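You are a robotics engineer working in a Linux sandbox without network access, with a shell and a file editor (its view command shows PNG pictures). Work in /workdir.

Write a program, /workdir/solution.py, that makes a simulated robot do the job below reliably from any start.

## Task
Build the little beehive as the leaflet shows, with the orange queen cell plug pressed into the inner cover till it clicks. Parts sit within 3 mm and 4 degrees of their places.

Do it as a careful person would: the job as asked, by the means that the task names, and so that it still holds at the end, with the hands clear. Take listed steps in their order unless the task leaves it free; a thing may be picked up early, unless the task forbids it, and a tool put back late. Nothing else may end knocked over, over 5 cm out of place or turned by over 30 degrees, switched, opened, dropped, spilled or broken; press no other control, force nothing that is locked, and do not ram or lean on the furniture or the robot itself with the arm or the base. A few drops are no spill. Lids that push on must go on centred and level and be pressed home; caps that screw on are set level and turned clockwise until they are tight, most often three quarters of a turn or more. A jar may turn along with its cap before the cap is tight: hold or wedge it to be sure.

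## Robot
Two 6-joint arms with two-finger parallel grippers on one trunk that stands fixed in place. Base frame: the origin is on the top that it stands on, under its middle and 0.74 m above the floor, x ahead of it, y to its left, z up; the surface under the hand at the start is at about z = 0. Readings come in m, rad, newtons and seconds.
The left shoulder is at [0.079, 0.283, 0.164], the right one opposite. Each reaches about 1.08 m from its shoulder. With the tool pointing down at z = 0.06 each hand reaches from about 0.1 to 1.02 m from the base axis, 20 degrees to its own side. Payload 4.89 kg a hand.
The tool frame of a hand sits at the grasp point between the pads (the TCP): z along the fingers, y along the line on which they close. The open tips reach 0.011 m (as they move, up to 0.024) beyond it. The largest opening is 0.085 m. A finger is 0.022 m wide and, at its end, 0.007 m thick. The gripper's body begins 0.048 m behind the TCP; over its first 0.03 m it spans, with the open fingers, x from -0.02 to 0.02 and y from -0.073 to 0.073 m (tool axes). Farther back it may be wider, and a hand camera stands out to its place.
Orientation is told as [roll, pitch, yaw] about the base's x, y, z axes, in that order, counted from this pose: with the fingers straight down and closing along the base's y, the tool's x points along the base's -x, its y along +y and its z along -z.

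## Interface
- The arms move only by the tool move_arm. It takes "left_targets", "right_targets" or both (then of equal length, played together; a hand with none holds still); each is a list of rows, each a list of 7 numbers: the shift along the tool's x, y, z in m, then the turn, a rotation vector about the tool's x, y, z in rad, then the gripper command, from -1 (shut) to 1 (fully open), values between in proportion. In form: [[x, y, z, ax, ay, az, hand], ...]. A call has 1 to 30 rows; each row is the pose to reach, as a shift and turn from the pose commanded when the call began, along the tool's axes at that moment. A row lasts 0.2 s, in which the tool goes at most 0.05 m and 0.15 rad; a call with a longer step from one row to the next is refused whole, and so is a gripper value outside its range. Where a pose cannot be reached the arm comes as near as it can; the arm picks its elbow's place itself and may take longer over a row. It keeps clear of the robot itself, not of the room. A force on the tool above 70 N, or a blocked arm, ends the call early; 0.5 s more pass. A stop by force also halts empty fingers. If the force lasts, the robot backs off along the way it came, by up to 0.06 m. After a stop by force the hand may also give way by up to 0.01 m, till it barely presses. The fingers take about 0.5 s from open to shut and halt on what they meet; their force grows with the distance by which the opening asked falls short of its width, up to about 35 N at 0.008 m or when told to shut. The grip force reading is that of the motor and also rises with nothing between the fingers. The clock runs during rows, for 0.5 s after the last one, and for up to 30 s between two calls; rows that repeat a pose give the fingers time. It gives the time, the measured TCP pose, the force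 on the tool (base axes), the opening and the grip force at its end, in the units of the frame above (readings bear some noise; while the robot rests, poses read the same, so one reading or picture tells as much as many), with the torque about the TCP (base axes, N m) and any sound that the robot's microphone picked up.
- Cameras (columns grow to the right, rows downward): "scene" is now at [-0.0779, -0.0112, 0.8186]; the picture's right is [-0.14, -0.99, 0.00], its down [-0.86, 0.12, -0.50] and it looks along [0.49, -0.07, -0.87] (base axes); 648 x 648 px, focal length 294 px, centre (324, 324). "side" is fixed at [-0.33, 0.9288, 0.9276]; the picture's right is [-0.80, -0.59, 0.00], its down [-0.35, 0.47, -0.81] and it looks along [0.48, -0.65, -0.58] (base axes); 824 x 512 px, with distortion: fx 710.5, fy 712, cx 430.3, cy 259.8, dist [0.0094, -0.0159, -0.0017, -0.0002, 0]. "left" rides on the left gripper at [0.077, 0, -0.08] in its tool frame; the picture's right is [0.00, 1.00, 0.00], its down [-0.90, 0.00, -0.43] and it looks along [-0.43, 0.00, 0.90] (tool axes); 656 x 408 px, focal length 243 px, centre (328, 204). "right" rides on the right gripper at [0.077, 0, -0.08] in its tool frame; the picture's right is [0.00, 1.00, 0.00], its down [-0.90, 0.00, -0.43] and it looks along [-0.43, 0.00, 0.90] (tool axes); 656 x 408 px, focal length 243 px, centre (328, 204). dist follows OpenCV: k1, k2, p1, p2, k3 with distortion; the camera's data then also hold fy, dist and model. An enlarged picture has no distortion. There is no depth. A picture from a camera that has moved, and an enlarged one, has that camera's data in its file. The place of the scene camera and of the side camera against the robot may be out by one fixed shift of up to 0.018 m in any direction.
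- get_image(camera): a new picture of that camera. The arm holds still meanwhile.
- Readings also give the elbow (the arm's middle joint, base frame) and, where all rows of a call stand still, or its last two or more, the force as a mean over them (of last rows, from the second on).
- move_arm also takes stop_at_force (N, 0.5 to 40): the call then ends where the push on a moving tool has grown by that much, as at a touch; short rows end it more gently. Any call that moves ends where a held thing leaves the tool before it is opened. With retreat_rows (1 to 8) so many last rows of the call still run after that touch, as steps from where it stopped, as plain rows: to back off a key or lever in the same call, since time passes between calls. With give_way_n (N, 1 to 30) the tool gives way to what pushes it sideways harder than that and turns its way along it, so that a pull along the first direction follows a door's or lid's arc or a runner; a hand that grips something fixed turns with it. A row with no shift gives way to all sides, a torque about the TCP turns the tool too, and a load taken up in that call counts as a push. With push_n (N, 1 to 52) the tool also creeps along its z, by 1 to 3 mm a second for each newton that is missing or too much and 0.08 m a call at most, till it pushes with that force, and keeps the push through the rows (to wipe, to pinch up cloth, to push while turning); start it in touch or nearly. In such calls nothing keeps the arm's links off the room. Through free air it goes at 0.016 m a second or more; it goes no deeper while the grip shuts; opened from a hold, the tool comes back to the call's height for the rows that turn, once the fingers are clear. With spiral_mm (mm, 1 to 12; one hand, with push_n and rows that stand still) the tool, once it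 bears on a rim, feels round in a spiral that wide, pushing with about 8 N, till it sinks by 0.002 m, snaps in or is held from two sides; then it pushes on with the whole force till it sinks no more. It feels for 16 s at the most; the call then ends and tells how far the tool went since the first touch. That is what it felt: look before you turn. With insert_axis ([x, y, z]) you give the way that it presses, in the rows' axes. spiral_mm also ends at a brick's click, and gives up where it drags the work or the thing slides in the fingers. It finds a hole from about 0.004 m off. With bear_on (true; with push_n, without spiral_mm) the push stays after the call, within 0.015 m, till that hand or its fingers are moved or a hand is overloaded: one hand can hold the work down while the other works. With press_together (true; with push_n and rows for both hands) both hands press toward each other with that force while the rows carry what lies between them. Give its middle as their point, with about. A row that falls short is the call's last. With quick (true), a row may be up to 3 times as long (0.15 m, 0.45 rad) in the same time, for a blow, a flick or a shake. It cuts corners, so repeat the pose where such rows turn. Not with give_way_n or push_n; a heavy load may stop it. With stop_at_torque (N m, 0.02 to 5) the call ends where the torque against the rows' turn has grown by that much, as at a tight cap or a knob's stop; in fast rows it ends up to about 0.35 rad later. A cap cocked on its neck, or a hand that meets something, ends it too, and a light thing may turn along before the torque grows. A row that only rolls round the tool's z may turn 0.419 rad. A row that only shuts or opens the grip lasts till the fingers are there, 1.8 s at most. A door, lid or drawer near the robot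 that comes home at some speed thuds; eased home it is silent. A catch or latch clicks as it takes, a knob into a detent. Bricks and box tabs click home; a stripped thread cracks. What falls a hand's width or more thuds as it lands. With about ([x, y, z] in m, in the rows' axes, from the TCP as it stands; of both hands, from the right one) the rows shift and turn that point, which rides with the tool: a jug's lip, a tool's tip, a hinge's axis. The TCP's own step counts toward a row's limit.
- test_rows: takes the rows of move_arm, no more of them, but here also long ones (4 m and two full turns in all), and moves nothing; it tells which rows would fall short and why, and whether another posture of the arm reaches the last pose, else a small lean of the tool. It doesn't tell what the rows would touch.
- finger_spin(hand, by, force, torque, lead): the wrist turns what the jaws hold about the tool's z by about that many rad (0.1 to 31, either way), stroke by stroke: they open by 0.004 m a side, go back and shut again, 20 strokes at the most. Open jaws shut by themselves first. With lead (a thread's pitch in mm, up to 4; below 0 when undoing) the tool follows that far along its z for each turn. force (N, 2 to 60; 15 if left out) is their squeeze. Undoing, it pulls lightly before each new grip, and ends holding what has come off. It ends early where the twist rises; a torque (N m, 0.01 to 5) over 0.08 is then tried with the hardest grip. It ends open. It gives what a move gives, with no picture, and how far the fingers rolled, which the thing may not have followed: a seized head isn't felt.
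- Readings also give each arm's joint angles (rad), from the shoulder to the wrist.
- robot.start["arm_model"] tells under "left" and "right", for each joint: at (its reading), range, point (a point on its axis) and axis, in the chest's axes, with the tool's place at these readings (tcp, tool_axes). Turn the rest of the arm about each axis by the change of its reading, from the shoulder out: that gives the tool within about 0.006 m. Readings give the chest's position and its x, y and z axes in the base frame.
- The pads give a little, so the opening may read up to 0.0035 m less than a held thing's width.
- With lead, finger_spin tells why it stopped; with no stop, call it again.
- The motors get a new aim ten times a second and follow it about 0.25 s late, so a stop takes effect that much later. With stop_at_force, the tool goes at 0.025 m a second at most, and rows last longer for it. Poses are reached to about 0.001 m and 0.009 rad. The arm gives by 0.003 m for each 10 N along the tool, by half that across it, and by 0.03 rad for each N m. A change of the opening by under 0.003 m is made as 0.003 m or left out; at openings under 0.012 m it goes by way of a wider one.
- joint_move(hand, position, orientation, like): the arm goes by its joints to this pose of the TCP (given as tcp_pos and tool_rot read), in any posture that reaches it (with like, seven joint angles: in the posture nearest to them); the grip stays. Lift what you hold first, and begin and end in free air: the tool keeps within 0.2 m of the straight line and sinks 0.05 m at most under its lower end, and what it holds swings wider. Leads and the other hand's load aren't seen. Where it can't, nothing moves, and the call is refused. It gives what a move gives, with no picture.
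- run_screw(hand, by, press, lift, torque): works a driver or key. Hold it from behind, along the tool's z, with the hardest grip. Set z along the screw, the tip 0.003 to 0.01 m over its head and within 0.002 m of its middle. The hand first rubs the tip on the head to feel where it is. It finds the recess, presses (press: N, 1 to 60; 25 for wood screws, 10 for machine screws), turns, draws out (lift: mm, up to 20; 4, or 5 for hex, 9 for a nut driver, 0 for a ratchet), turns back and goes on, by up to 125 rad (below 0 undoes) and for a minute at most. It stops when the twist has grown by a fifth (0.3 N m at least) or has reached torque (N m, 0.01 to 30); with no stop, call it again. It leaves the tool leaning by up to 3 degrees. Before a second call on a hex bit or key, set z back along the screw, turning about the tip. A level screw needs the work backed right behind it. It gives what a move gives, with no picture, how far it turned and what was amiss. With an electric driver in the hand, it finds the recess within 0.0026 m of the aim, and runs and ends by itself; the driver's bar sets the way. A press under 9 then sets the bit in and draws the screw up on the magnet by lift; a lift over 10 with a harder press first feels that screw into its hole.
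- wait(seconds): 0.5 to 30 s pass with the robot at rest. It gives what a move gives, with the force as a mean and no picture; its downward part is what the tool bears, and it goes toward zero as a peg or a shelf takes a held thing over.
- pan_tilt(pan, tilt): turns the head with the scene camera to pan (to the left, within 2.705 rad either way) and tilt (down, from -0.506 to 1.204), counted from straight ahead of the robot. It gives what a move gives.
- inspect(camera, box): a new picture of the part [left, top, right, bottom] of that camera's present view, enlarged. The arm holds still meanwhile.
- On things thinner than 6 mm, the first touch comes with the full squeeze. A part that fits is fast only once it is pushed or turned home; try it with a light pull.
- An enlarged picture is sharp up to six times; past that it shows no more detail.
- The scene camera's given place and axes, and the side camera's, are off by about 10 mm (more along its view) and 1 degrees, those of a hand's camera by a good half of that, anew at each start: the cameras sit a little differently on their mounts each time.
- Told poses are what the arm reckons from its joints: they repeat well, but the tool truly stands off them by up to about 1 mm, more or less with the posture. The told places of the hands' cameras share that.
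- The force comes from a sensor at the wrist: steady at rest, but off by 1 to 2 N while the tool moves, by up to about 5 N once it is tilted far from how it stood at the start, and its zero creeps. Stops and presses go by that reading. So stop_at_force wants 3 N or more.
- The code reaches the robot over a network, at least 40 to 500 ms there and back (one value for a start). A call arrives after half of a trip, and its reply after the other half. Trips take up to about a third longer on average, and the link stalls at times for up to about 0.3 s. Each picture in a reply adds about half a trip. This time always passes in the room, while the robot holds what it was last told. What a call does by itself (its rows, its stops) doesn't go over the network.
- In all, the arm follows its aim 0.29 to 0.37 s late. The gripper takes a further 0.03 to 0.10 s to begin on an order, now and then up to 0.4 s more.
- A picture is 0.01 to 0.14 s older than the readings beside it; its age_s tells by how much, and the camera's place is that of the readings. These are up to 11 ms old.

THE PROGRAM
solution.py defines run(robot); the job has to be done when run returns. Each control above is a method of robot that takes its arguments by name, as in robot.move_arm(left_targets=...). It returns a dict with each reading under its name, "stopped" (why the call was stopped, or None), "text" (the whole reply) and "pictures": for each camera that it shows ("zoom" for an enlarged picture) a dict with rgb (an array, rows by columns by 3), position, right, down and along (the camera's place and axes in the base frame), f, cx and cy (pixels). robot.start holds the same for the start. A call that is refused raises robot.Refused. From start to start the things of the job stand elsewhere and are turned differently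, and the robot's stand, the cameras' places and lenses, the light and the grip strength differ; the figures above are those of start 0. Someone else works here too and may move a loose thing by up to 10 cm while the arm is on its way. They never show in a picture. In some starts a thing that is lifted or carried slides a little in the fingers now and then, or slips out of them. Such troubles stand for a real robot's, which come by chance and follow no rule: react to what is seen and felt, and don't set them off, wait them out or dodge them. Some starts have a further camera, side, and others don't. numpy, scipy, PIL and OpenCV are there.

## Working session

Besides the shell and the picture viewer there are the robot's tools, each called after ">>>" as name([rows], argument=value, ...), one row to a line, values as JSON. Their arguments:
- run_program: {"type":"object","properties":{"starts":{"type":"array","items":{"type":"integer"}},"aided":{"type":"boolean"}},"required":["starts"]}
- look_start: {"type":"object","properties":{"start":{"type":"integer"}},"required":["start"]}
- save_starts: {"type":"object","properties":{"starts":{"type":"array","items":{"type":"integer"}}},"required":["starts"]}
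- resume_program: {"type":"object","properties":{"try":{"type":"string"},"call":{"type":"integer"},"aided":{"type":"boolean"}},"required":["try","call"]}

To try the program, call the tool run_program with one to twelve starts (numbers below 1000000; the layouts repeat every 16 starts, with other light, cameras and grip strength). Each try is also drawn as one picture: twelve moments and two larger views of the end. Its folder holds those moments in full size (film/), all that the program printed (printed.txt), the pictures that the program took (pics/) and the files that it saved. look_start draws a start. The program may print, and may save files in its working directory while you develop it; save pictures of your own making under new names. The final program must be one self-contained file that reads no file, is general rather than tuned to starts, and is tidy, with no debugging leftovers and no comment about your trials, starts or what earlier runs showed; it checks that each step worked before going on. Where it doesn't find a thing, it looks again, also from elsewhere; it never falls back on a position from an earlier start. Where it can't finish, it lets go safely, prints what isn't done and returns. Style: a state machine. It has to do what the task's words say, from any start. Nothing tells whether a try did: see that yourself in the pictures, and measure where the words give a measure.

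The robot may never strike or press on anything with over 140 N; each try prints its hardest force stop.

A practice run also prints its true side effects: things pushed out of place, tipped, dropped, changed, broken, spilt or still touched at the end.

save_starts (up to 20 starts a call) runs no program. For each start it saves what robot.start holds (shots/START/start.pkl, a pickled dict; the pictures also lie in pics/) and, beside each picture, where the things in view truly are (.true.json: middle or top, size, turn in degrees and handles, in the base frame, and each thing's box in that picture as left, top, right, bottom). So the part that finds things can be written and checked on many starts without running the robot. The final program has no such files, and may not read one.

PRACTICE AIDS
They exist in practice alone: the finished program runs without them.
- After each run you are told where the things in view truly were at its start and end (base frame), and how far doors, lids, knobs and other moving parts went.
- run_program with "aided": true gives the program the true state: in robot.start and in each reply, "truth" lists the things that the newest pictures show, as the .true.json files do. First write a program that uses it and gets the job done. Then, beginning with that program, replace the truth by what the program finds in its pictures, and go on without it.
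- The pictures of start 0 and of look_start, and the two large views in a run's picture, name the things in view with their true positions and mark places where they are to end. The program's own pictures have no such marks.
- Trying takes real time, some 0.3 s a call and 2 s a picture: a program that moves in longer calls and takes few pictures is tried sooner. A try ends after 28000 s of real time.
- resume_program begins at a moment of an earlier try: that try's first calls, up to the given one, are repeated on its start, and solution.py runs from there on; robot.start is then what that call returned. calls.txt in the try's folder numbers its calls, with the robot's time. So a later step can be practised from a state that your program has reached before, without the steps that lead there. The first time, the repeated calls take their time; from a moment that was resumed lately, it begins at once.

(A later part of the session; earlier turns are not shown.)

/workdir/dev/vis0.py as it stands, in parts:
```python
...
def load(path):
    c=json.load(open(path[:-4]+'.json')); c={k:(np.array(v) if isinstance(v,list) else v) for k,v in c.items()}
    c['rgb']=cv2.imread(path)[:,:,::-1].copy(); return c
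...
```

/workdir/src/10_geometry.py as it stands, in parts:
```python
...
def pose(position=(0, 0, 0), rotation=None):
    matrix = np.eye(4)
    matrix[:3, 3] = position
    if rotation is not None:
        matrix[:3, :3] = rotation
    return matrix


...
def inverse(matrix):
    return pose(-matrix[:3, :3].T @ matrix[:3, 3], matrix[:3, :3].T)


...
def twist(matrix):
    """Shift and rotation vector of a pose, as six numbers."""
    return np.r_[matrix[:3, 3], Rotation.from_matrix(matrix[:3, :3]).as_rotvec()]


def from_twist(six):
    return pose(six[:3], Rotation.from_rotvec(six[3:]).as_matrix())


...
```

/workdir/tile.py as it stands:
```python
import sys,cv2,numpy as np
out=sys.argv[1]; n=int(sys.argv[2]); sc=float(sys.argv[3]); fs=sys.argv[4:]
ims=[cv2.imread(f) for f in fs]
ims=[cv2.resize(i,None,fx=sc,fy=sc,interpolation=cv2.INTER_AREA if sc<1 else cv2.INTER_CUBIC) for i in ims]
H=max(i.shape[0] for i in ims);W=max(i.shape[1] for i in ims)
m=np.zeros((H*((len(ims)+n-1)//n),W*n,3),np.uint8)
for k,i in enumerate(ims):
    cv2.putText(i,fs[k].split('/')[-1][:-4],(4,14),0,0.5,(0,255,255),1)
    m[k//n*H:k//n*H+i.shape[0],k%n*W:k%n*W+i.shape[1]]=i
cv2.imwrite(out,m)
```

```bash
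cd /workdir; ls -la runs/006_start0 runs/006_start2 | head -30; cut -c1-230 runs/006_start0/printed.txt | sed 's/the force on the tool changed.*//; s/.size.: \[[^]]*\],//g' | head -150
```

```text
runs/006_start0:
total 37772
drwxr-xr-x 4 agent agent     4096 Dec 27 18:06 .
drwxr-xr-x 7 agent agent     4096 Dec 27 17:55 ..
-rw-r--r-- 1 agent agent     5273 Jan  1  1970 calls.txt
drwxr-xr-x 2 agent agent     4096 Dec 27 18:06 film
-rw-r--r-- 1 agent agent  1321025 Jan  1  1970 film.png
-rw-r--r-- 1 agent agent 37294354 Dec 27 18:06 log.pkl
drwxr-xr-x 2 agent agent     4096 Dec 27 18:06 pics
-rw-r--r-- 1 agent agent    16071 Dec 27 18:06 printed.txt
-rw-r--r-- 1 agent agent    13788 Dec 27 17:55 solution.py

runs/006_start2:
total 38468
drwxr-xr-x 4 agent agent     4096 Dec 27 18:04 .
drwxr-xr-x 7 agent agent     4096 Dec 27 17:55 ..
-rw-r--r-- 1 agent agent     5268 Jan  1  1970 calls.txt
drwxr-xr-x 2 agent agent     4096 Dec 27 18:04 film
-rw-r--r-- 1 agent agent  1400664 Jan  1  1970 film.png
-rw-r--r-- 1 agent agent 37932708 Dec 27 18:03 log.pkl
drwxr-xr-x 2 agent agent     4096 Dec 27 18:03 pics
-rw-r--r-- 1 agent agent    16111 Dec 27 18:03 printed.txt
-rw-r--r-- 1 agent agent    13788 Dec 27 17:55 solution.py
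== white vent board
moved [0. 0. 0.] {'name': 'white vent board', 'centre': [0.332, 0.245, 0.069],  'yaw': -104.0, 'tilt': 0, 'foot_top_z': [0.008, 0.13]}
   err 0 0.36 3.4
   err 1 0.54 3.9
   err 2 0.55 7.4
down 18.8 [0.3316, 0.2456, 0.1246] F [0.1, -0.1, 0.6] M [0.01, 0.01, 0.01] w 0.0285 0.1
grip 20.7 [0.3318, 0.2455, 0.1247] F [1.4, -0.7, 0.5] M [0.09, 0.06, -0.03] w 0.0082 34.8
lift 23.3 [0.3313, 0.2455, 0.1532] F [0.0, -0.5, -0.4] M [0.07, 0.0, 0.0] w 0.0082 34.8
up 25.3 [0.3316, 0.2454, 0.3102] F [0.2, -0.1, -0.8] M [0.02, 0.05, -0.01] w 0.0082 34.7
{'name': 'white vent board', 'centre': [0.332, 0.244, 0.254],  'yaw': -104.0, 'tilt': 0, 'foot_top_z': [0.193, 0.316]}
over 32.6 [0.3217, 0.0173, 0.3102] F [-0.2, -0.7, -0.5] M [0.1, -0.02, 0.0] w 0.0082 34.3
{'name': 'white vent board', 'centre': [0.322, 0.018, 0.254],  'yaw': 85.0, 'tilt': 0, 'foot_top_z': [0.193, 0.316]}
   err 0 0.39 5.3
   err 1 0.53 5.3
   err 2 0.21 10.0
   >> 46.3 stopped in row 14 (left hand): 
seated; want z 0.1300 46.3 [0.3213, 0.0164, 0.1308] F [-0.2, -0.5, 0.7] M [0.08, 0.06, 0.03] w 0.0082 35.1
grip 48.1 [0.3213, 0.0164, 0.1308] F [-0.1, -0.2, 0.6] M [0.03, 0.0, 0.01] w 0.0304 0.0
{'name': 'white vent board', 'centre': [0.322, 0.017, 0.075],  'yaw': 85.0, 'tilt': 0, 'foot_top_z': [0.014, 0.136]} {'name': 'hive floor', 'centre': [0.403, 0.01, 0.068],  '
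== blue side board
moved [-0.001  0.     0.   ] {'name': 'blue side board', 'centre': [0.246, 0.266, 0.069],  'yaw': -104.0, 'tilt': 0, 'foot_top_z': [0.008, 0.13]}
   err 0 1.08 5.5
   err 1 0.64 7.3
   err 2 0.78 6.1
down 67.9 [0.246, 0.2662, 0.124] F [-0.1, -0.2, -0.1] M [0.04, -0.01, 0.0] w 0.0273 0.0
grip 69.7 [0.2459, 0.2662, 0.1241] F [-0.2, -0.2, 0.1] M [0.02, -0.01, 0.0] w 0.0082 34.7
lift 72.4 [0.2455, 0.2656, 0.1542] F [0.5, -0.1, -0.4] M [0.0, 0.09, 0.0] w 0.0082 34.3
up 74.5 [0.2453, 0.2664, 0.3094] F [-0.6, -0.8, -0.1] M [0.12, -0.07, 0.0] w 0.0082 35.0
{'name': 'blue side board', 'centre': [0.246, 0.267, 0.238],  'yaw': -104.0, 'tilt': 1, 'foot_top_z': [0.176, 0.3]}
over 79.6 [0.396, 0.1072, 0.3103] F [0.4, 0.4, -0.4] M [-0.06, 0.07, -0.01] w 0.0082 34.7
{'name': 'blue side board', 'centre': [0.397, 0.107, 0.238],  'yaw': 175.0, 'tilt': 1, 'foot_top_z': [0.176, 0.3]}
   err 0 0.42 1.3
   err 1 0.34 2.4
   >> 91.3 stopped in row 13 (left hand): 
seated; want z 0.1300 91.3 [0.3969, 0.1076, 0.1474] F [0.8, -0.5, 1.7] M [0.04, 0.05, 0.02] w 0.0082 35.5
grip 93.1 [0.3968, 0.1076, 0.1474] F [0.3, -0.2, 0.7] M [0.02, 0.05, 0.0] w 0.03 0.1
{'name': 'blue side board', 'centre': [0.397, 0.108, 0.075],  'yaw': 175.0, 'tilt': 0, 'foot_top_z': [0.014, 0.136]} {'name': 'hive floor', 'centre': [0.403, 0.01, 0.068],  
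== blue side board
moved [0. 0. 0.] {'name': 'blue side board', 'centre': [0.204, 0.277, 0.069],  'yaw': -104.0, 'tilt': 0, 'foot_top_z': [0.008, 0.13]}
   err 0 1.05 6.1
   err 1 0.96 5.7
   err 2 0.58 5.3
down 110.7 [0.2042, 0.2776, 0.1238] F [-0.2, 0.0, 0.7] M [-0.01, -0.02, 0.01] w 0.0269 0.0
grip 112.5 [0.2043, 0.2776, 0.1239] F [0.1, -0.5, 0.9] M [0.05, 0.01, 0.02] w 0.0082 34.4
lift 115.4 [0.2036, 0.2766, 0.1538] F [-0.1, -0.7, -0.6] M [0.1, -0.02, -0.01] w 0.0082 34.9
up 117.5 [0.2031, 0.2764, 0.31] F [0.2, -0.7, 0.0] M [0.1, 0.04, 0.0] w 0.0082 35.1
{'name': 'blue side board', 'centre': [0.203, 0.276, 0.255],  'yaw': -104.0, 'tilt': 0, 'foot_top_z': [0.194, 0.316]}
over 122.7 [0.3798, -0.0856, 0.3087] F [0.2, -0.6, -0.3] M [0.08, 0.03, 0.0] w 0.0082 35.1
{'name': 'blue side board', 'centre': [0.38, -0.085, 0.254],  'yaw': 175.0, 'tilt': 0, 'foot_top_z': [0.193, 0.315]}
   err 0 0.89 3.3
   err 1 0.76 9.6
   err 2 0.45 3.3
   >> 136.3 stopped in row 14 (left hand): 
seated; want z 0.1300 136.3 [0.3802, -0.0856, 0.13] F [0.3, -0.5, 1.1] M [0.17, 0.02, 0.04] w 0.0082 34.6
grip 138.3 [0.3802, -0.0856, 0.1299] F [0.3, -0.8, 0.0] M [0.11, 0.05, 0.01] w 0.03 0.1
{'name': 'blue side board', 'centre': [0.38, -0.086, 0.075],  'yaw': 175.0, 'tilt': 0, 'foot_top_z': [0.014, 0.136]} {'name': 'hive floor', 'centre': [0.403, 0.01, 0.068],  
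== yellow entrance board
moved [0. 0. 0.] {'name': 'yellow entrance board', 'centre': [0.289, 0.256, 0.069],  'yaw': -104.0, 'tilt': 0, 'foot_top_z': [0.008, 0.13]}
   err 0 0.46 3.2
   err 1 0.42 3.4
   err 2 0.42 3.4
down 156.0 [0.2883, 0.2561, 0.1237] F [0.2, -0.3, 0.0] M [0.04, 0.05, 0.01] w 0.0269 0.0
grip 157.8 [0.2883, 0.2561, 0.1242] F [0.7, 0.1, 0.2] M [-0.02, 0.09, 0.01] w 0.0082 34.3
lift 160.5 [0.2891, 0.2561, 0.1542] F [0.6, -0.1, -0.5] M [0.01, 0.1, 0.0] w 0.0082 34.9
up 162.5 [0.2888, 0.2559, 0.3097] F [0.1, -0.6, -0.6] M [0.08, 0.02, -0.01] w 0.0082 35.5
{'name': 'yellow entrance board', 'centre': [0.289, 0.256, 0.254],  'yaw': -104.0, 'tilt': 1, 'foot_top_z': [0.193, 0.316]}
over 169.7 [0.454, 0.005, 0.3109] F [0.0, 0.4, -0.4] M [-0.06, 0.01, -0.01] w 0.0082 34.9
{'name': 'yellow entrance board', 'centre': [0.455, 0.005, 0.256],  'yaw': 85.0, 'tilt': 1, 'foot_top_z': [0.194, 0.318]}
   err 0 0.88 4.1
   err 1 0.38 3.4
   err 2 0.33 5.4
   >> 183.4 stopped in row 14 (left hand): 
seated; want z 0.1300 183.4 [0.4552, 0.005, 0.1302] F [0.6, -0.7, 1.4] M [0.15, 0.07, 0.01] w 0.0082 35.6
grip 185.4 [0.4552, 0.005, 0.1301] F [0.4, -0.4, 0.7] M [0.05, 0.06, 0.0] w 0.03 0.1
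{'name': 'yellow entrance board', 'centre': [0.455, 0.005, 0.075],  'yaw': 85.0, 'tilt': 0, 'foot_top_z': [0.014, 0.136]} {'name': 'hive floor', 'centre': [0.403, 0.01, 0.068], 'size': [0.23, 0.2, 0.13
== wax frame
moved [0. 0. 0.] {'name': 'wax frame', 'centre': [0.172, -0.138, 0.058],  'yaw': -111.0, 'tilt': 0, 'foot_top_z': [0.008, 0.108]}
   err 0 0.6 6.2
   err 1 0.57 5.3
   err 2 0.47 8.5
down 205.4 [0.1714, -0.1381, 0.1166] F [-0.7, -0.3, 0.5] M [0.04, -0.13, 0.03] w 0.0406 0.1
grip 207.3 [0.1714, -0.1381, 0.1169] F [-1.0, -0.2, 1.1] M [-0.02, -0.15, 0.02] w 0.0218 34.8
lift 209.9 [0.1723, -0.1375, 0.1451] F [-0.1, -0.1, -1.2] M [0.02, -0.02, -0.01] w 0.0218 34.6
up 212.0 [0.1717, -0.138, 0.3102] F [-0.4, 0.0, -0.7] M [-0.01, -0.05, 0.0] w 0.0218 35.1
{'name': 'wax frame', 'centre': [0.173, -0.139, 0.251],  'yaw': -111.0, 'tilt': 0, 'foot_top_z': [0.201, 0.302]}
over 216.2 [0.3825, -0.0471, 0.3105] F [-0.6, -0.1, -0.8] M [0.01, -0.12, -0.01] w 0.0218 35.2
{'name': 'wax frame', 'centre': [0.383, -0.047, 0.252],  'yaw': -95.0, 'tilt': 0, 'foot_top_z': [0.202, 0.302]}
   err 0 0.76 6.5
   err 1 0.85 6.7
   err 2 0.77 5.7
seated; want z 0.1400 228.9 [0.3828, -0.0482, 0.1357] F [-0.1, 0.2, -0.3] M [-0.02, -0.04, 0.02] w 0.0218 34.9
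grip 230.7 [0.3828, -0.0482, 0.1357] F [-0.3, 0.2, 0.1] M [-0.03, -0.07, 0.02] w 0.0316 0.1
{'name': 'wax frame', 'centre': [0.384, -0.048, 0.076],  'yaw': -95.0, 'tilt': 0, 'foot_top_z': [0.026, 0.126]} {'name': 'hive floor', 'centre': [0.403, 0.01, 0.068],  'yaw': 
== wax frame
moved [0. 0. 0.] {'name': 'wax frame', 'centre': [0.156, -0.181, 0.058],  'yaw': -111.0, 'tilt': 0, 'foot_top_z': [0.008, 0.108]}
   err 0 0.66 8.7
   err 1 0.92 7.2
   err 2 0.99 3.5
down 247.0 [0.1565, -0.1811, 0.1167] F [-0.2, -0.2, 0.7] M [0.01, -0.04, 0.02] w 0.041 0.1
grip 249.1 [0.1564, -0.1811, 0.1169] F [-0.2, -0.5, 1.2] M [0.04, -0.04, 0.02] w 0.0218 34.5
lift 251.8 [0.156, -0.1814, 0.1459] F [-0.6, -0.1, -0.9] M [0.01, -0.09, 0.0] w 0.0218 34.8
up 253.8 [0.1555, -0.181, 0.3093] F [-0.1, -0.1, -0.7] M [-0.02, -0.02, -0.01] w 0.0218 35.0
{'name': 'wax frame', 'centre': [0.156, -0.181, 0.251],  'yaw': -111.0, 'tilt': 0, 'foot_top_z': [0.201, 0.301]}
over 258.2 [0.3853, -0.0076, 0.3095] F [-0.4, -0.7, -0.8] M [0.07, -0.08, -0.01] w 0.0218 34.9
{'name': 'wax frame', 'centre': [0.385, -0.008, 0.251],  'yaw': -95.0, 'tilt': 0, 'foot_top_z': [0.201, 0.301]}
   err 0 0.23 4.2
   err 1 0.12 5.5
   err 2 0.16 5.5
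seated; want z 0.1400 270.8 [0.3861, -0.008, 0.1367] F [-0.5, -0.3, 0.0] M [0.02, -0.09, 0.0] w 0.0218 34.7
grip 272.8 [0.386, -0.008, 0.1366] F [-0.7, -0.4, 0.2] M [0.04, -0.13, 0.0] w 0.0316 0.0
{'name': 'wax frame', 'centre': [0.386, -0.008, 0.076],  'yaw': -95.0, 'tilt': 0, 'foot_top_z': [0.026, 0.126]} {'name': 'hive floor', 'centre': [0.403, 0.01, 0.068],  'yaw': 
== wax frame
moved [0. 0. 0.] {'name': 'wax frame', 'centre': [0.139, -0.224, 0.058],  'yaw': -111.0, 'tilt': 0, 'foot_top_z': [0.008, 0.108]}
   err 0 0.52 5.2
   err 1 0.32 6.6
   err 2 0.17 5.3
down 289.2 [0.139, -0.2241, 0.1162] F [-0.6, -0.5, 0.6] M [0.07, -0.09, 0.0] w 0.041 0.0
grip 291.0 [0.139, -0.2241, 0.1163] F [-0.7, -0.3, 0.6] M [0.0, -0.1, 0.0] w 0.0218 34.9
lift 293.6 [0.1385, -0.2239, 0.1456] F [0.0, -0.4, -1.1] M [0.06, -0.01, -0.03] w 0.0218 34.9
up 295.7 [0.1393, -0.2239, 0.3103] F [-0.6, -0.3, -1.1] M [0.03, -0.1, -0.02] w 0.0218 34.7
{'name': 'wax frame', 'centre': [0.14, -0.224, 0.252],  'yaw': -111.0, 'tilt': 0, 'foot_top_z': [0.202, 0.302]}
over 300.2 [0.3908, 0.0306, 0.3068] F [-0.9, -1.0, -0.6] M [0.13, -0.15, -0.01] w 0.0218 34.9
{'name': 'wax frame', 'centre': [0.392, 0.03, 0.249],  'yaw': -95.0, 'tilt': 0, 'foot_top_z': [0.199, 0.3]}
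   err 0 1.28 6.5
   err 1 0.59 7.3
   err 2 0.78 5.0
seated; want z 0.1400 313.1 [0.3894, 0.0312, 0.1352] F [-0.4, -0.5, -0.1] M [0.06, -0.07, -0.02] w 0.0218 34.6
grip 314.9 [0.3894, 0.0312, 0.1353] F [-0.3, -0.5, 0.3] M [0.05, -0.05, -0.02] w 0.0316 0.1
{'name': 'wax frame', 'centre': [0.39, 0.031, 0.076],  'yaw': -95.0, 'tilt': 0, 'foot_top_z': [0.026, 0.126]} {'name': 'hive floor', 'centre': [0.403, 0.01, 0.068],  'yaw': 85
== fondant feeder
moved [0. 0. 0.] {'name': 'fondant feeder', 'centre': [0.264, -0.376, 0.05],  'yaw': -128.0, 'tilt': 0, 'foot_top_z': [0.0, 0.1]}
   err 0 0.41 3.6
   err 1 0.77 9.5
   err 2 0.52 8.9
down 331.0 [0.2644, -0.3765, 0.1281] F [-0.2, 0.1, 0.1] M [-0.03, -0.05, 0.0] w 0.0456 0.0
grip 332.8 [0.2643, -0.3764, 0.1278] F [-0.5, 0.3, 0.0] M [-0.06, -0.09, 0.0] w 0.0 25.7
lift 335.3 [0.2643, -0.3763, 0.1397] F [-0.8, -0.3, -0.5] M [0.02, -0.14, -0.01] w 0.0 25.9
up 337.3 [0.264, -0.3753, 0.31] F [-0.6, 0.1, -0.3] M [-0.02, -0.1, -0.02] w 0.0 26.4
{'name': 'fondant feeder', 'centre': [0.264, -0.376, 0.05],  'yaw': -128.0, 'tilt': 0, 'foot_top_z': [0.0, 0.1]}
over 342.6 [0.3926, 0.0718, 0.3094] F [-1.1, 0.1, -0.3] M [-0.02, -0.17, -0.02] w 0.0 26.1
{'name': 'fondant feeder', 'centre': [0.264, -0.376, 0.05],  'yaw': -128.0, 'tilt': 0, 'foot_top_z': [0.0, 0.1]}
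   err 0 0.75 7.1
   err 1 0.73 6.1
   err 2 0.3 8.3
seated; want z 0.1420 355.4 [0.3925, 0.0714, 0.1381] F [-0.7, -0.3, 0.7] M [0.01, -0.12, 0.0] w 0.0 26.3
grip 357.1 [0.3925, 0.0715, 0.1381] F [-0.4, -0.5, 0.6] M [0.05, -0.08, 0.0] w 0.032 0.1
{'name': 'fondant feeder', 'centre': [0.264, -0.376, 0.05],  'yaw': -128.0, 'tilt': 0, 'foot_top_z': [0.0, 0.1]} {'name': 'hive floor', 'centre': [0.403, 0.01, 0.068],  'yaw': 
== inner cover
moved [0. 0. 0.] {'name': 'inner cover', 'centre': [0.502, 0.266, 0.014],  'yaw': -91.0, 'tilt': 0, 'foot_top_z': [0.0, 0.028]}
   err 0 0.63 3.0
```

```bash
cd /workdir; cut -c1-230 runs/006_start2/printed.txt | sed 's/the force on the tool changed.*//; s/.size.: \[[^]]*\],//g' | grep -v err | sed -n '45,105p'
```

```text
up 117.0 [0.2998, 0.289, 0.3097] F [0.2, -0.4, -1.8] M [0.05, 0.03, -0.01] w 0.0081 24.6
{'name': 'yellow entrance board', 'centre': [0.299, 0.288, 0.255],  'yaw': -92.0, 'tilt': 0, 'foot_top_z': [0.193, 0.316]}
over 122.6 [0.3372, 0.0057, 0.3106] F [0.2, 0.3, -1.0] M [-0.04, 0.03, -0.01] w 0.0081 25.1
{'name': 'yellow entrance board', 'centre': [0.337, 0.006, 0.252],  'yaw': 96.0, 'tilt': 0, 'foot_top_z': [0.19, 0.313]}
   >> 132.5 stopped in row 14 (left hand): 
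seated; want z 0.1300 132.5 [0.3378, 0.006, 0.134] F [0.4, -0.7, 0.6] M [0.01, 0.01, 0.01] w 0.0081 24.8
grip 133.8 [0.3378, 0.006, 0.1339] F [0.0, -0.5, -0.3] M [0.09, -0.01, -0.01] w 0.0305 0.1
{'name': 'yellow entrance board', 'centre': [0.337, 0.007, 0.075],  'yaw': 96.0, 'tilt': 0, 'foot_top_z': [0.014, 0.136]} {'name': 'hive floor', 'centre': [0.389, 0.011, 0.068], 'size': [0.23, 0.2, 0.1
== wax frame
moved [0. 0. 0.] {'name': 'wax frame', 'centre': [0.214, -0.199, 0.058],  'yaw': -96.0, 'tilt': 0, 'foot_top_z': [0.008, 0.108]}
down 148.2 [0.2144, -0.1985, 0.1157] F [0.0, 0.6, -0.2] M [-0.11, -0.03, -0.01] w 0.0397 0.1
grip 149.5 [0.2144, -0.1985, 0.1159] F [-0.6, 0.4, 0.2] M [-0.09, -0.09, -0.01] w 0.0219 24.9
lift 151.3 [0.2138, -0.1994, 0.1457] F [-0.1, 0.2, -0.9] M [-0.04, -0.03, 0.01] w 0.0219 25.5
up 152.9 [0.2139, -0.1998, 0.3096] F [-0.1, 0.3, -0.8] M [-0.06, -0.04, 0.01] w 0.0219 24.9
{'name': 'wax frame', 'centre': [0.213, -0.2, 0.252],  'yaw': -97.0, 'tilt': 0, 'foot_top_z': [0.202, 0.303]}
over 155.7 [0.3969, 0.073, 0.3122] F [0.0, 0.2, -0.2] M [-0.04, -0.03, -0.01] w 0.0219 25.0
{'name': 'wax frame', 'centre': [0.396, 0.073, 0.254],  'yaw': -84.0, 'tilt': 0, 'foot_top_z': [0.204, 0.305]}
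seated; want z 0.1400 164.8 [0.3976, 0.0722, 0.1362] F [-0.1, -0.3, -0.1] M [0.03, -0.04, 0.0] w 0.0219 25.4
grip 166.1 [0.3976, 0.0722, 0.1362] F [-0.3, -0.5, 0.1] M [0.06, -0.06, 0.01] w 0.0316 0.0
{'name': 'wax frame', 'centre': [0.396, 0.072, 0.076],  'yaw': -84.0, 'tilt': 0, 'foot_top_z': [0.026, 0.126]} {'name': 'hive floor', 'centre': [0.389, 0.011, 0.068],  'yaw': 
== wax frame
moved [0. 0. 0.] {'name': 'wax frame', 'centre': [0.208, -0.244, 0.058],  'yaw': -96.0, 'tilt': 0, 'foot_top_z': [0.008, 0.108]}
down 178.0 [0.2071, -0.2442, 0.116] F [0.3, -0.1, 0.0] M [0.0, 0.05, 0.0] w 0.0397 0.0
grip 179.3 [0.2071, -0.2442, 0.1162] F [-0.5, 0.7, 0.8] M [-0.12, -0.09, -0.01] w 0.0219 24.4
lift 180.9 [0.2084, -0.2444, 0.1455] F [0.2, -0.1, -0.6] M [0.01, 0.03, -0.01] w 0.0219 25.0
up 182.4 [0.207, -0.2449, 0.31] F [0.4, 0.9, -0.6] M [-0.14, 0.02, -0.02] w 0.0219 24.9
{'name': 'wax frame', 'centre': [0.209, -0.245, 0.252],  'yaw': -96.0, 'tilt': 0, 'foot_top_z': [0.201, 0.302]}
over 185.4 [0.4028, 0.0333, 0.3114] F [0.1, -0.8, -0.8] M [0.08, 0.0, 0.0] w 0.0219 24.8
{'name': 'wax frame', 'centre': [0.404, 0.034, 0.253],  'yaw': -84.0, 'tilt': 0, 'foot_top_z': [0.203, 0.303]}
seated; want z 0.1400 194.5 [0.402, 0.0327, 0.1367] F [0.1, 0.4, 0.3] M [-0.06, 0.02, 0.02] w 0.0219 24.8
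grip 195.8 [0.4022, 0.0327, 0.1367] F [0.4, 0.8, 0.7] M [-0.14, 0.04, 0.02] w 0.0316 0.1
{'name': 'wax frame', 'centre': [0.403, 0.033, 0.076],  'yaw': -84.0, 'tilt': 0, 'foot_top_z': [0.026, 0.126]} {'name': 'hive floor', 'centre': [0.389, 0.011, 0.068],  'yaw': 
== wax frame
moved [ 0.012 -0.001  0.   ] {'name': 'wax frame', 'centre': [0.215, -0.291, 0.058],  'yaw': -95.0, 'tilt': 0, 'foot_top_z': [0.008, 0.108]}
down 206.7 [0.2158, -0.2915, 0.1359] F [0.0, -0.1, 0.1] M [0.01, -0.01, 0.01] w 0.0397 0.0
grip 208.1 [0.2157, -0.2915, 0.1359] F [-0.2, 0.0, -0.3] M [-0.03, -0.04, 0.01] w 0.0 19.5
lift 209.5 [0.2145, -0.2907, 0.1462] F [-0.1, 0.0, 0.0] M [-0.03, -0.01, 0.01] w 0.0 20.7
up 211.0 [0.2142, -0.2919, 0.3102] F [0.4, -0.2, -0.5] M [0.01, 0.04, -0.02] w 0.0 20.1
{'name': 'wax frame', 'centre': [0.215, -0.291, 0.058],  'yaw': -95.0, 'tilt': 0, 'foot_top_z': [0.008, 0.108]}
over 214.0 [0.4057, -0.0067, 0.3091] F [-1.0, -0.1, -0.3] M [-0.01, -0.15, -0.01] w 0.0 20.3
{'name': 'wax frame', 'centre': [0.403, 0.033, 0.076],  'yaw': -84.0, 'tilt': 0, 'foot_top_z': [0.026, 0.126]}
seated; want z 0.1400 223.1 [0.4051, -0.0071, 0.1356] F [-0.3, 0.1, 0.1] M [-0.03, -0.05, 0.0] w 0.0 20.2
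grip 224.4 [0.4051, -0.0071, 0.1355] F [-0.2, 0.0, -0.3] M [-0.01, -0.04, 0.0] w 0.0321 0.1
{'name': 'wax frame', 'centre': [0.403, 0.034, 0.076],  'yaw': -84.0, 'tilt': 0, 'foot_top_z': [0.026, 0.126]} {'name': 'hive floor', 'centre': [0.389, 0.011, 0.068],  'yaw': 
== fondant feeder
moved [0. 0. 0.] {'name': 'fondant feeder', 'centre': [0.197, -0.42, 0.05],  'yaw': 167.0, 'tilt': 0, 'foot_top_z': [0.0, 0.1]}
down 235.5 [0.2189, -0.3763, 0.3099] F [0.0, -0.2, 0.2] M [0.02, 0.0, -0.01] w 0.0448 0.0
grip 237.1 [0.2189, -0.3763, 0.3099] F [0.1, -0.3, 0.1] M [0.04, 0.01, 0.01] w 0.0 19.1
lift 238.2 [0.2189, -0.3763, 0.3099] F [-0.3, 0.2, 0.0] M [-0.02, -0.03, 0.0] w 0.0 19.5
up 239.2 [0.2189, -0.3763, 0.3099] F [-0.3, 0.0, 0.4] M [0.02, -0.05, -0.01] w 0.0 20.0
{'name': 'fondant feeder', 'centre': [0.197, -0.42, 0.05],  'yaw': 167.0, 'tilt': 0, 'foot_top_z': [0.0, 0.1]}
over 243.0 [0.4115, -0.0476, 0.3115] F [-0.3, 0.4, -0.2] M [-0.09, -0.05, 0.0] w 0.0 19.7
{'name': 'fondant feeder', 'centre': [0.197, -0.42, 0.05],  'yaw': 167.0, 'tilt': 0, 'foot_top_z': [0.0, 0.1]}
seated; want z 0.1420 252.1 [0.4106, -0.0476, 0.1389] F [-0.8, 0.4, 0.4] M [-0.07, -0.1, -0.01] w 0.0 19.5
grip 253.6 [0.4106, -0.0475, 0.1388] F [0.4, 0.4, -0.5] M [-0.08, 0.06, 0.01] w 0.0321 0.1
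{'name': 'fondant feeder', 'centre': [0.197, -0.42, 0.05],  'yaw': 167.0, 'tilt': 0, 'foot_top_z': [0.0, 0.1]} {'name': 'hive floor', 'centre': [0.389, 0.011, 0.068],  'yaw': -
== inner cover
moved [0. 0. 0.] {'name': 'inner cover', 'centre': [0.494, 0.328, 0.014],  'yaw': -97.0, 'tilt': 0, 'foot_top_z': [0.0, 0.028]}
down 266.7 [0.4942, 0.3289, 0.0338] F [0.0, 0.2, 0.0] M [-0.01, 0.01, 0.0] w 0.0451 0.0
grip 268.1 [0.4944, 0.3286, 0.0358] F [1.9, -0.4, 4.2] M [-0.13, 0.04, -0.01] w 0.0219 24.9
lift 269.6 [0.4928, 0.3278, 0.0616] F [-0.4, -0.1, -2.2] M [0.04, -0.05, -0.02] w 0.0219 24.8
```

```bash
cd /workdir; cat > dev/log1.py <<'EOF'
import pickle,sys,numpy as np
exec(open('src/10_geometry.py').read())
np.set_printoptions(precision=2,suppress=True,linewidth=200)
L=pickle.load(open(sys.argv[1]+'/log.pkl','rb'))
R0=np.diag([-1.,1.,-1.])
def T(r,h): return pose(r[h+'_tcp_pos'],Rotation.from_euler('xyz',r[h+'_tool_rot']).as_matrix()@R0)
last=L[0][2]; cmd={h:T(last,h) for h in('left','right')}
for k,(n,kw,r) in enumerate(L[1:int(sys.argv[2])],1):
    if n=='move_arm':
        h='left' if 'left_targets' in kw else 'right'
        row=np.array(kw[h+'_targets'][-1][:6]); cmd[h]=cmd[h]@from_twist(row); m=T(last,h)@from_twist(row)
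        e=twist(T(r,h)@inverse(cmd[h])); e[:3]=T(r,h)[:3,3]-cmd[h][:3,3]
        e2=twist(T(r,h)@inverse(m)); e2[:3]=T(r,h)[:3,3]-m[:3,3]
        b=[t['centre'] for t in r['truth'] if t['name']=='blue side board']
        print(k,h,len(kw[h+'_targets']),'row',row*1e3,'vs cmd',e*1e3,'vs meas',e2*1e3,(r['stopped'] or '')[:10],b[:2])
        if r['stopped']: cmd[h]=T(r,h)
        last=r
    for nm,c in r['pictures'].items():
        if nm in('left','right'): print('    cam',nm,twist(inverse(T(last,nm))@pose(c['position'],np.array([c['right'],c['down'],c['along']]).T))*1e3)
EOF
python3 dev/log1.py runs/006_start0 52; ls runs/006_start0/pics | grep png | tr '\n' ' '
```

```text
1 left 3 row [118.1 -21.6 -42.1   0.    0.    0. ] vs cmd [-0.4 -0.1 -0.7  0.  -3.   0. ] vs meas [-0.4 -0.1 -0.7  0.  -3.   0. ]  [[0.204, 0.277, 0.069], [0.247, 0.266, 0.069]]
2 right 6 row [ 125.8  -200.25  -85.2     0.      0.      2.  ] vs cmd [-0.    0.6  -0.1   3.   -4.    2.01] vs meas [ 0.1   0.5  -0.1   3.   -4.    2.01]  [[0.204, 0.277, 0.069], [0.247, 0.266, 0.069]]
    cam left [  77.3    -0.8   -80.5  -348.98 -349.55 1542.54]
    cam right [  75.48    1.19  -80.8  -343.86 -348.69 1542.97]
5 left 10 row [   87.9    -84.9     89.8      0.       0.   -1326.45] vs cmd [-0.3   0.3  -0.2   4.36  0.98  3.55] vs meas [-0.2   0.4   0.    4.36  0.98  3.55]  [[0.204, 0.277, 0.069], [0.247, 0.266, 0.069]]
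6 left 3 row [  0.82  -0.53 120.     2.01   4.     3.55] vs cmd [-0.22  0.32  0.6  -0.48  2.2  -3.9 ] vs meas [ 0.2  -0.5   0.8  -4.85  1.23 -7.45]  [[0.204, 0.277, 0.069], [0.247, 0.266, 0.069]]
    cam left [  77.8     0.64  -80.21 -345.54 -350.94 1540.39]
8 left 1 row [-0.56  0.32 25.8   0.02 -5.   -7.45] vs cmd [-0.07  0.01  0.6   2.43  1.48 -2.35] vs meas [ 0.2  -0.3   0.    2.91 -0.72  1.55]  [[0.204, 0.277, 0.069], [0.247, 0.266, 0.069]]
9 left 1 row [-0.24  0.27  0.    0.    3.    1.55] vs cmd [ 0.13 -0.29  0.2   4.86 -1.18 -0.8 ] vs meas [ 0.2  -0.3  -0.4   2.43 -2.66  1.55]  [[0.204, 0.277, 0.069], [0.247, 0.266, 0.069]]
10 left 1 row [-0.24  0.27 -0.4  -2.    3.    1.55] vs cmd [ 0.23 -0.49 -0.3  -1.92 -3.61  0.77] vs meas [ 0.1  -0.2  -0.5  -6.79 -2.43  1.56]  [[0.204, 0.277, 0.069], [0.247, 0.266, 0.069]]
11 left 1 row [-0.41  0.31 40.5  -4.   -6.    1.56] vs cmd [-0.02  0.03  0.3   0.99 -4.34  2.32] vs meas [-0.4   0.6   0.6   2.91 -0.72  1.55]  [[0.204, 0.277, 0.069], [0.247, 0.266, 0.069]]
12 left 2 row [0. 0. 0. 0. 0. 0.] vs cmd [ 0.18 -0.07  0.4   1.71  2.7   2.33] vs meas [ 0.2  -0.1   0.1   0.71  7.04  0.02]  [[0.204, 0.277, 0.069], [0.247, 0.266, 0.069]]
    cam left [  78.11    0.44  -80.46 -348.04 -350.38 1542.66]
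14 left 3 row [  0.38  -0.11 -29.3    7.     1.99   1.56] vs cmd [-0.44  0.38 -0.4   4.14  0.03  4.88] vs meas [-0.7   0.5  -0.8   2.43 -2.66  2.55]  [[0.204, 0.277, 0.069], [0.246, 0.266, 0.069]]
15 left 4 row [  -0.15   -1.11 -156.8    -2.      3.      2.55] vs cmd [-0.84  0.14 -0.2   0.74 -1.18 -0.56] vs meas [-0.4   0.4   0.2  -3.4  -1.21 -5.45]  [[0.204, 0.277, 0.069], [0.246, 0.266, 0.069]]
    cam left [  77.64   -0.19  -80.37 -348.67 -348.37 1542.37]
18 left 22 row [ 223.71  -46.46    0.96   -4.71    2.62 2979.06] vs cmd [-0.58  0.3  -0.18 -6.07  1.41  3.5 ] vs meas [ 0.39  0.15  0.2  -6.8   2.59  4.06]  [[0.204, 0.277, 0.069], [0.246, 0.266, 0.069]]
    cam left [  75.39   -0.27  -81.03 -343.2  -341.92 1543.23]
21 left 2 row [ 0.18 -0.27 52.2  -1.99  7.    4.06] vs cmd [-0.26  0.03 -0.18 -3.26 -0.84 -0.45] vs meas [ 0.39  0.05  0.    2.81 -2.26 -3.94]  [[0.204, 0.277, 0.069], [0.246, 0.266, 0.069]]
22 left 1 row [-0.09 -0.38 -0.    2.01 -3.   -3.94] vs cmd [ 0.22 -0.01  0.02 -0.45 -3.09 -4.39] vs meas [ 0.49 -0.05  0.2   2.81 -2.26 -3.94]  [[0.204, 0.277, 0.069], [0.246, 0.266, 0.069]]
23 left 1 row [ 0.   -0.49  0.2   2.01 -3.   -3.94] vs cmd [ 0.11 -0.16  0.11  5.12  3.47  0.68] vs meas [-0.11 -0.15  0.1   5.57  6.55  5.08]  [[0.204, 0.277, 0.069], [0.246, 0.266, 0.069]]
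    cam left [  76.16   -0.58  -80.42 -350.45 -347.94 1543.14]
25 left 14 row [ -0.51   1.02 132.1   -7.01  -4.98   5.08] vs cmd [-0.36 -0.23  4.91 -2.03  2.09 -2.26] vs meas [-0.01 -0.75  4.8  -7.15 -1.37 -2.93] stopped in [[0.204, 0.277, 0.069], [0.246, 0.266, 0.069]]
26 left 2 row [0. 0. 0. 0. 0. 0.] vs cmd [0. 0. 0. 0. 0. 0.] vs meas [0. 0. 0. 0. 0. 0.]  [[0.204, 0.277, 0.069], [0.246, 0.266, 0.069]]
27 left 2 row [ -0.49   0.14 -70.     0.     0.     0.  ] vs cmd [-0.1  -0.1   0.7  -2.17 -1.81  0.02] vs meas [-0.1  -0.1   0.7  -2.17 -1.81  0.02]  [[0.204, 0.277, 0.069], [0.246, 0.266, 0.069]]
    cam left [  76.06   -0.1   -80.29 -347.4  -347.75 1542.21]
29 left 3 row [  -0.98    0.43 -108.49    0.      0.      0.  ] vs cmd [-0.2   0.24  0.6  -2.17 -1.81  0.02] vs meas [ 0.1  0.1 -0.1  0.   0.   0. ]  [[0.204, 0.277, 0.069], [0.246, 0.266, 0.069]]
30 left 22 row [  241.88   -96.47    -2.66   -12.98     7.01 -2987.4 ] vs cmd [-1.3  -0.46  0.82  2.21 -4.96  5.55] vs meas [-1.1  -0.7   0.9   4.38 -3.14  5.54]  [[0.204, 0.277, 0.069], [0.246, 0.266, 0.069]]
31 left 3 row [ -0.34  -0.66 120.9   -1.99   5.01   5.54] vs cmd [-0.51 -0.19  1.33  0.03 -1.31  2.1 ] vs meas [ 0.2  -0.    0.5  -2.18  3.64 -3.45]  [[0.204, 0.277, 0.069], [0.246, 0.266, 0.069]]
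    cam left [  77.97    0.48  -80.17 -347.34 -350.25 1542.69]
33 left 1 row [ 0.22  1.09 25.5   3.01 -2.99 -3.45] vs cmd [-1.27  0.21  0.73 -2.15  2.33 -1.35] vs meas [-0.8   0.4  -0.6  -2.18  3.64 -3.45]  [[0.204, 0.277, 0.069], [0.246, 0.266, 0.069]]
34 left 1 row [ 0.19 -0.87 -0.6   3.01 -2.99 -3.45] vs cmd [-0.77  0.21  1.13  1.75 -2.76  2.19] vs meas [ 0.5   0.    0.4   3.89 -5.08  3.54]  [[0.204, 0.277, 0.069], [0.246, 0.266, 0.069]]
35 left 1 row [ 0.12  0.49  0.4  -3.99  5.01  3.54] vs cmd [-0.27  0.21  0.52 -1.41  1.12  5.73] vs meas [ 0.5   0.   -0.6  -3.16  3.87  3.54]  [[0.204, 0.277, 0.069], [0.246, 0.266, 0.069]]
36 left 1 row [-0.04  0.36 40.4   2.99 -4.01  3.54] vs cmd [-0.32  0.35  0.53  1.03  2.57  2.28] vs meas [ 0.    0.2  -0.    2.43  1.45 -3.45]  [[0.204, 0.277, 0.069], [0.246, 0.266, 0.069]]
37 left 2 row [0. 0. 0. 0. 0. 0.] vs cmd [-0.42  0.35  0.63  1.03  2.57  2.28] vs meas [-0.1  0.   0.1  0.   0.   0. ]  [[0.204, 0.277, 0.069], [0.246, 0.267, 0.069]]
    cam left [  77.86    0.33  -80.66 -347.18 -349.84 1541.26]
39 left 3 row [  0.11  -0.09 -29.9    2.     2.    -3.45] vs cmd [-0.84 -0.09  0.83  3.46  4.02 -1.16] vs meas [-0.5  -0.4   0.2   2.43  1.45 -3.45]  [[0.204, 0.277, 0.069], [0.246, 0.266, 0.082]]
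40 left 4 row [  -0.82   -0.08 -155.8     2.      2.     -3.45] vs cmd [-0.91 -0.22  0.23  3.96 -2.27  4.39] vs meas [-0.7   0.4  -0.6   0.51 -6.3   5.54]  [[0.204, 0.277, 0.069], [0.246, 0.267, 0.237]]
    cam left [  77.91    0.16  -81.26 -349.43 -348.98 1542.23]
43 left 11 row [ 118.2  -184.4     0.27   -3.54    5.91 1419.26] vs cmd [-0.73 -0.3   0.24  3.78 -4.27  4.66] vs meas [-0.51 -0.74  0.3  -0.17 -1.99  0.27]  [[0.204, 0.277, 0.069], [0.397, 0.107, 0.238]]
    cam left [  77.39   -0.54  -80.55 -349.62 -349.98 1540.73]
46 left 2 row [-0.34  0.78 52.3   0.    2.    0.27] vs cmd [-0.82  0.16  0.35  3.78 -4.26  5.93] vs meas [-0.31  0.26  0.1  -0.   -0.    1.27]  [[0.204, 0.277, 0.069], [0.397, 0.108, 0.186]]
47 left 1 row [-0.33 -0.23  0.1   0.    0.    1.27] vs cmd [-1.03  0.42  0.35  1.79 -4.08  7.2 ] vs meas [-0.21  0.26  0.   -1.99  0.17  1.27]  [[0.204, 0.277, 0.069], [0.397, 0.108, 0.186]]
    cam left [  77.3    -1.1   -80.6  -350.2  -348.25 1541.99]
49 left 14 row [ -0.23   0.02 132.    -2.     0.     1.27] vs cmd [-0.1   0.32 21.74  0.78 -3.99  0.47] vs meas [ 0.39 -0.34 21.4  -1.    0.09 -6.73] stopped in [[0.204, 0.277, 0.069], [0.397, 0.108, 0.075]]
50 left 2 row [0. 0. 0. 0. 0. 0.] vs cmd [-0.1  0.   0.   0.   0.   0. ] vs meas [-0.1  0.   0.   0.   0.   0. ]  [[0.204, 0.277, 0.069], [0.397, 0.108, 0.075]]
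51 left 2 row [  0.    -0.07 -70.     0.     0.     0.  ] vs cmd [-0.4  -0.    0.1  -0.19 -1.99  0.  ] vs meas [-0.3  -0.    0.1  -0.19 -1.99  0.  ]  [[0.204, 0.277, 0.069], [0.397, 0.108, 0.075]]
000_left.png 000_right.png 000_scene.png 000_side.png 003_left.png 004_right.png 009_left.png 016_left.png 020_left.png 021_zoom.png 025_left.png 026_zoom.png 031_left.png 036_left.png 042_left.png 050_left.png 053_left.png 055_zoom.png 057_left.png 059_zoom.png 062_left.png 067_left.png 073_left.png 080_left.png 084_left.png 085_zoom.png 087_left.png 088_zoom.png 093_left.png 098_left.png 103_left.png 110_left.png 113_left.png 114_zoom.png 117_left.png 118_zoom.png 122_left.png 127_left.png 133_right.png 140_right.png 143_right.png 144_zoom.png 146_right.png 148_zoom.png 152_right.png 157_right.png 161_right.png 168_right.png 171_right.png 172_zoom.png 175_right.png 176_zoom.png 180_right.png 185_right.png 189_right.png 196_right.png 199_right.png 200_zoom.png 202_right.png 204_zoom.png 208_right.png 212_right.png 217_right.png 223_right.png 227_right.png 228_zoom.png 230_right.png 231_zoom.png 235_right.png 240_right.png 245_left.png 252_left.png 255_left.png 256_zoom.png 258_left.png 259_zoom.png 264_left.png 268_left.png 273_right.png 280_right.png 283_right.png 284_zoom.png 286_right.png 287_zoom.png 291_right.png 296_right.png 
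```

```bash
cd /workdir/runs/006_start0/pics; python3 /workdir/tile.py /workdir/tmp/a.png 3 0.8 016_left.png 025_left.png 031_left.png 057_left.png 140_right.png 204_right.png 208_right.png 212_right.png 258_left.png 264_left.png 286_right.png 291_right.png 2>/dev/null || python3 /workdir/tile.py /workdir/tmp/a.png 3 0.8 016_left.png 025_left.png 031_left.png 057_left.png 140_right.png 202_right.png 208_right.png 212_right.png 258_left.png 264_left.png 286_right.png 291_right.png;  python3 /workdir/tile.py /workdir/tmp/b.png 3 0.8 026_zoom.png 059_zoom.png 118_zoom.png 148_zoom.png 259_zoom.png 287_zoom.png
```

```text
(no output)
```

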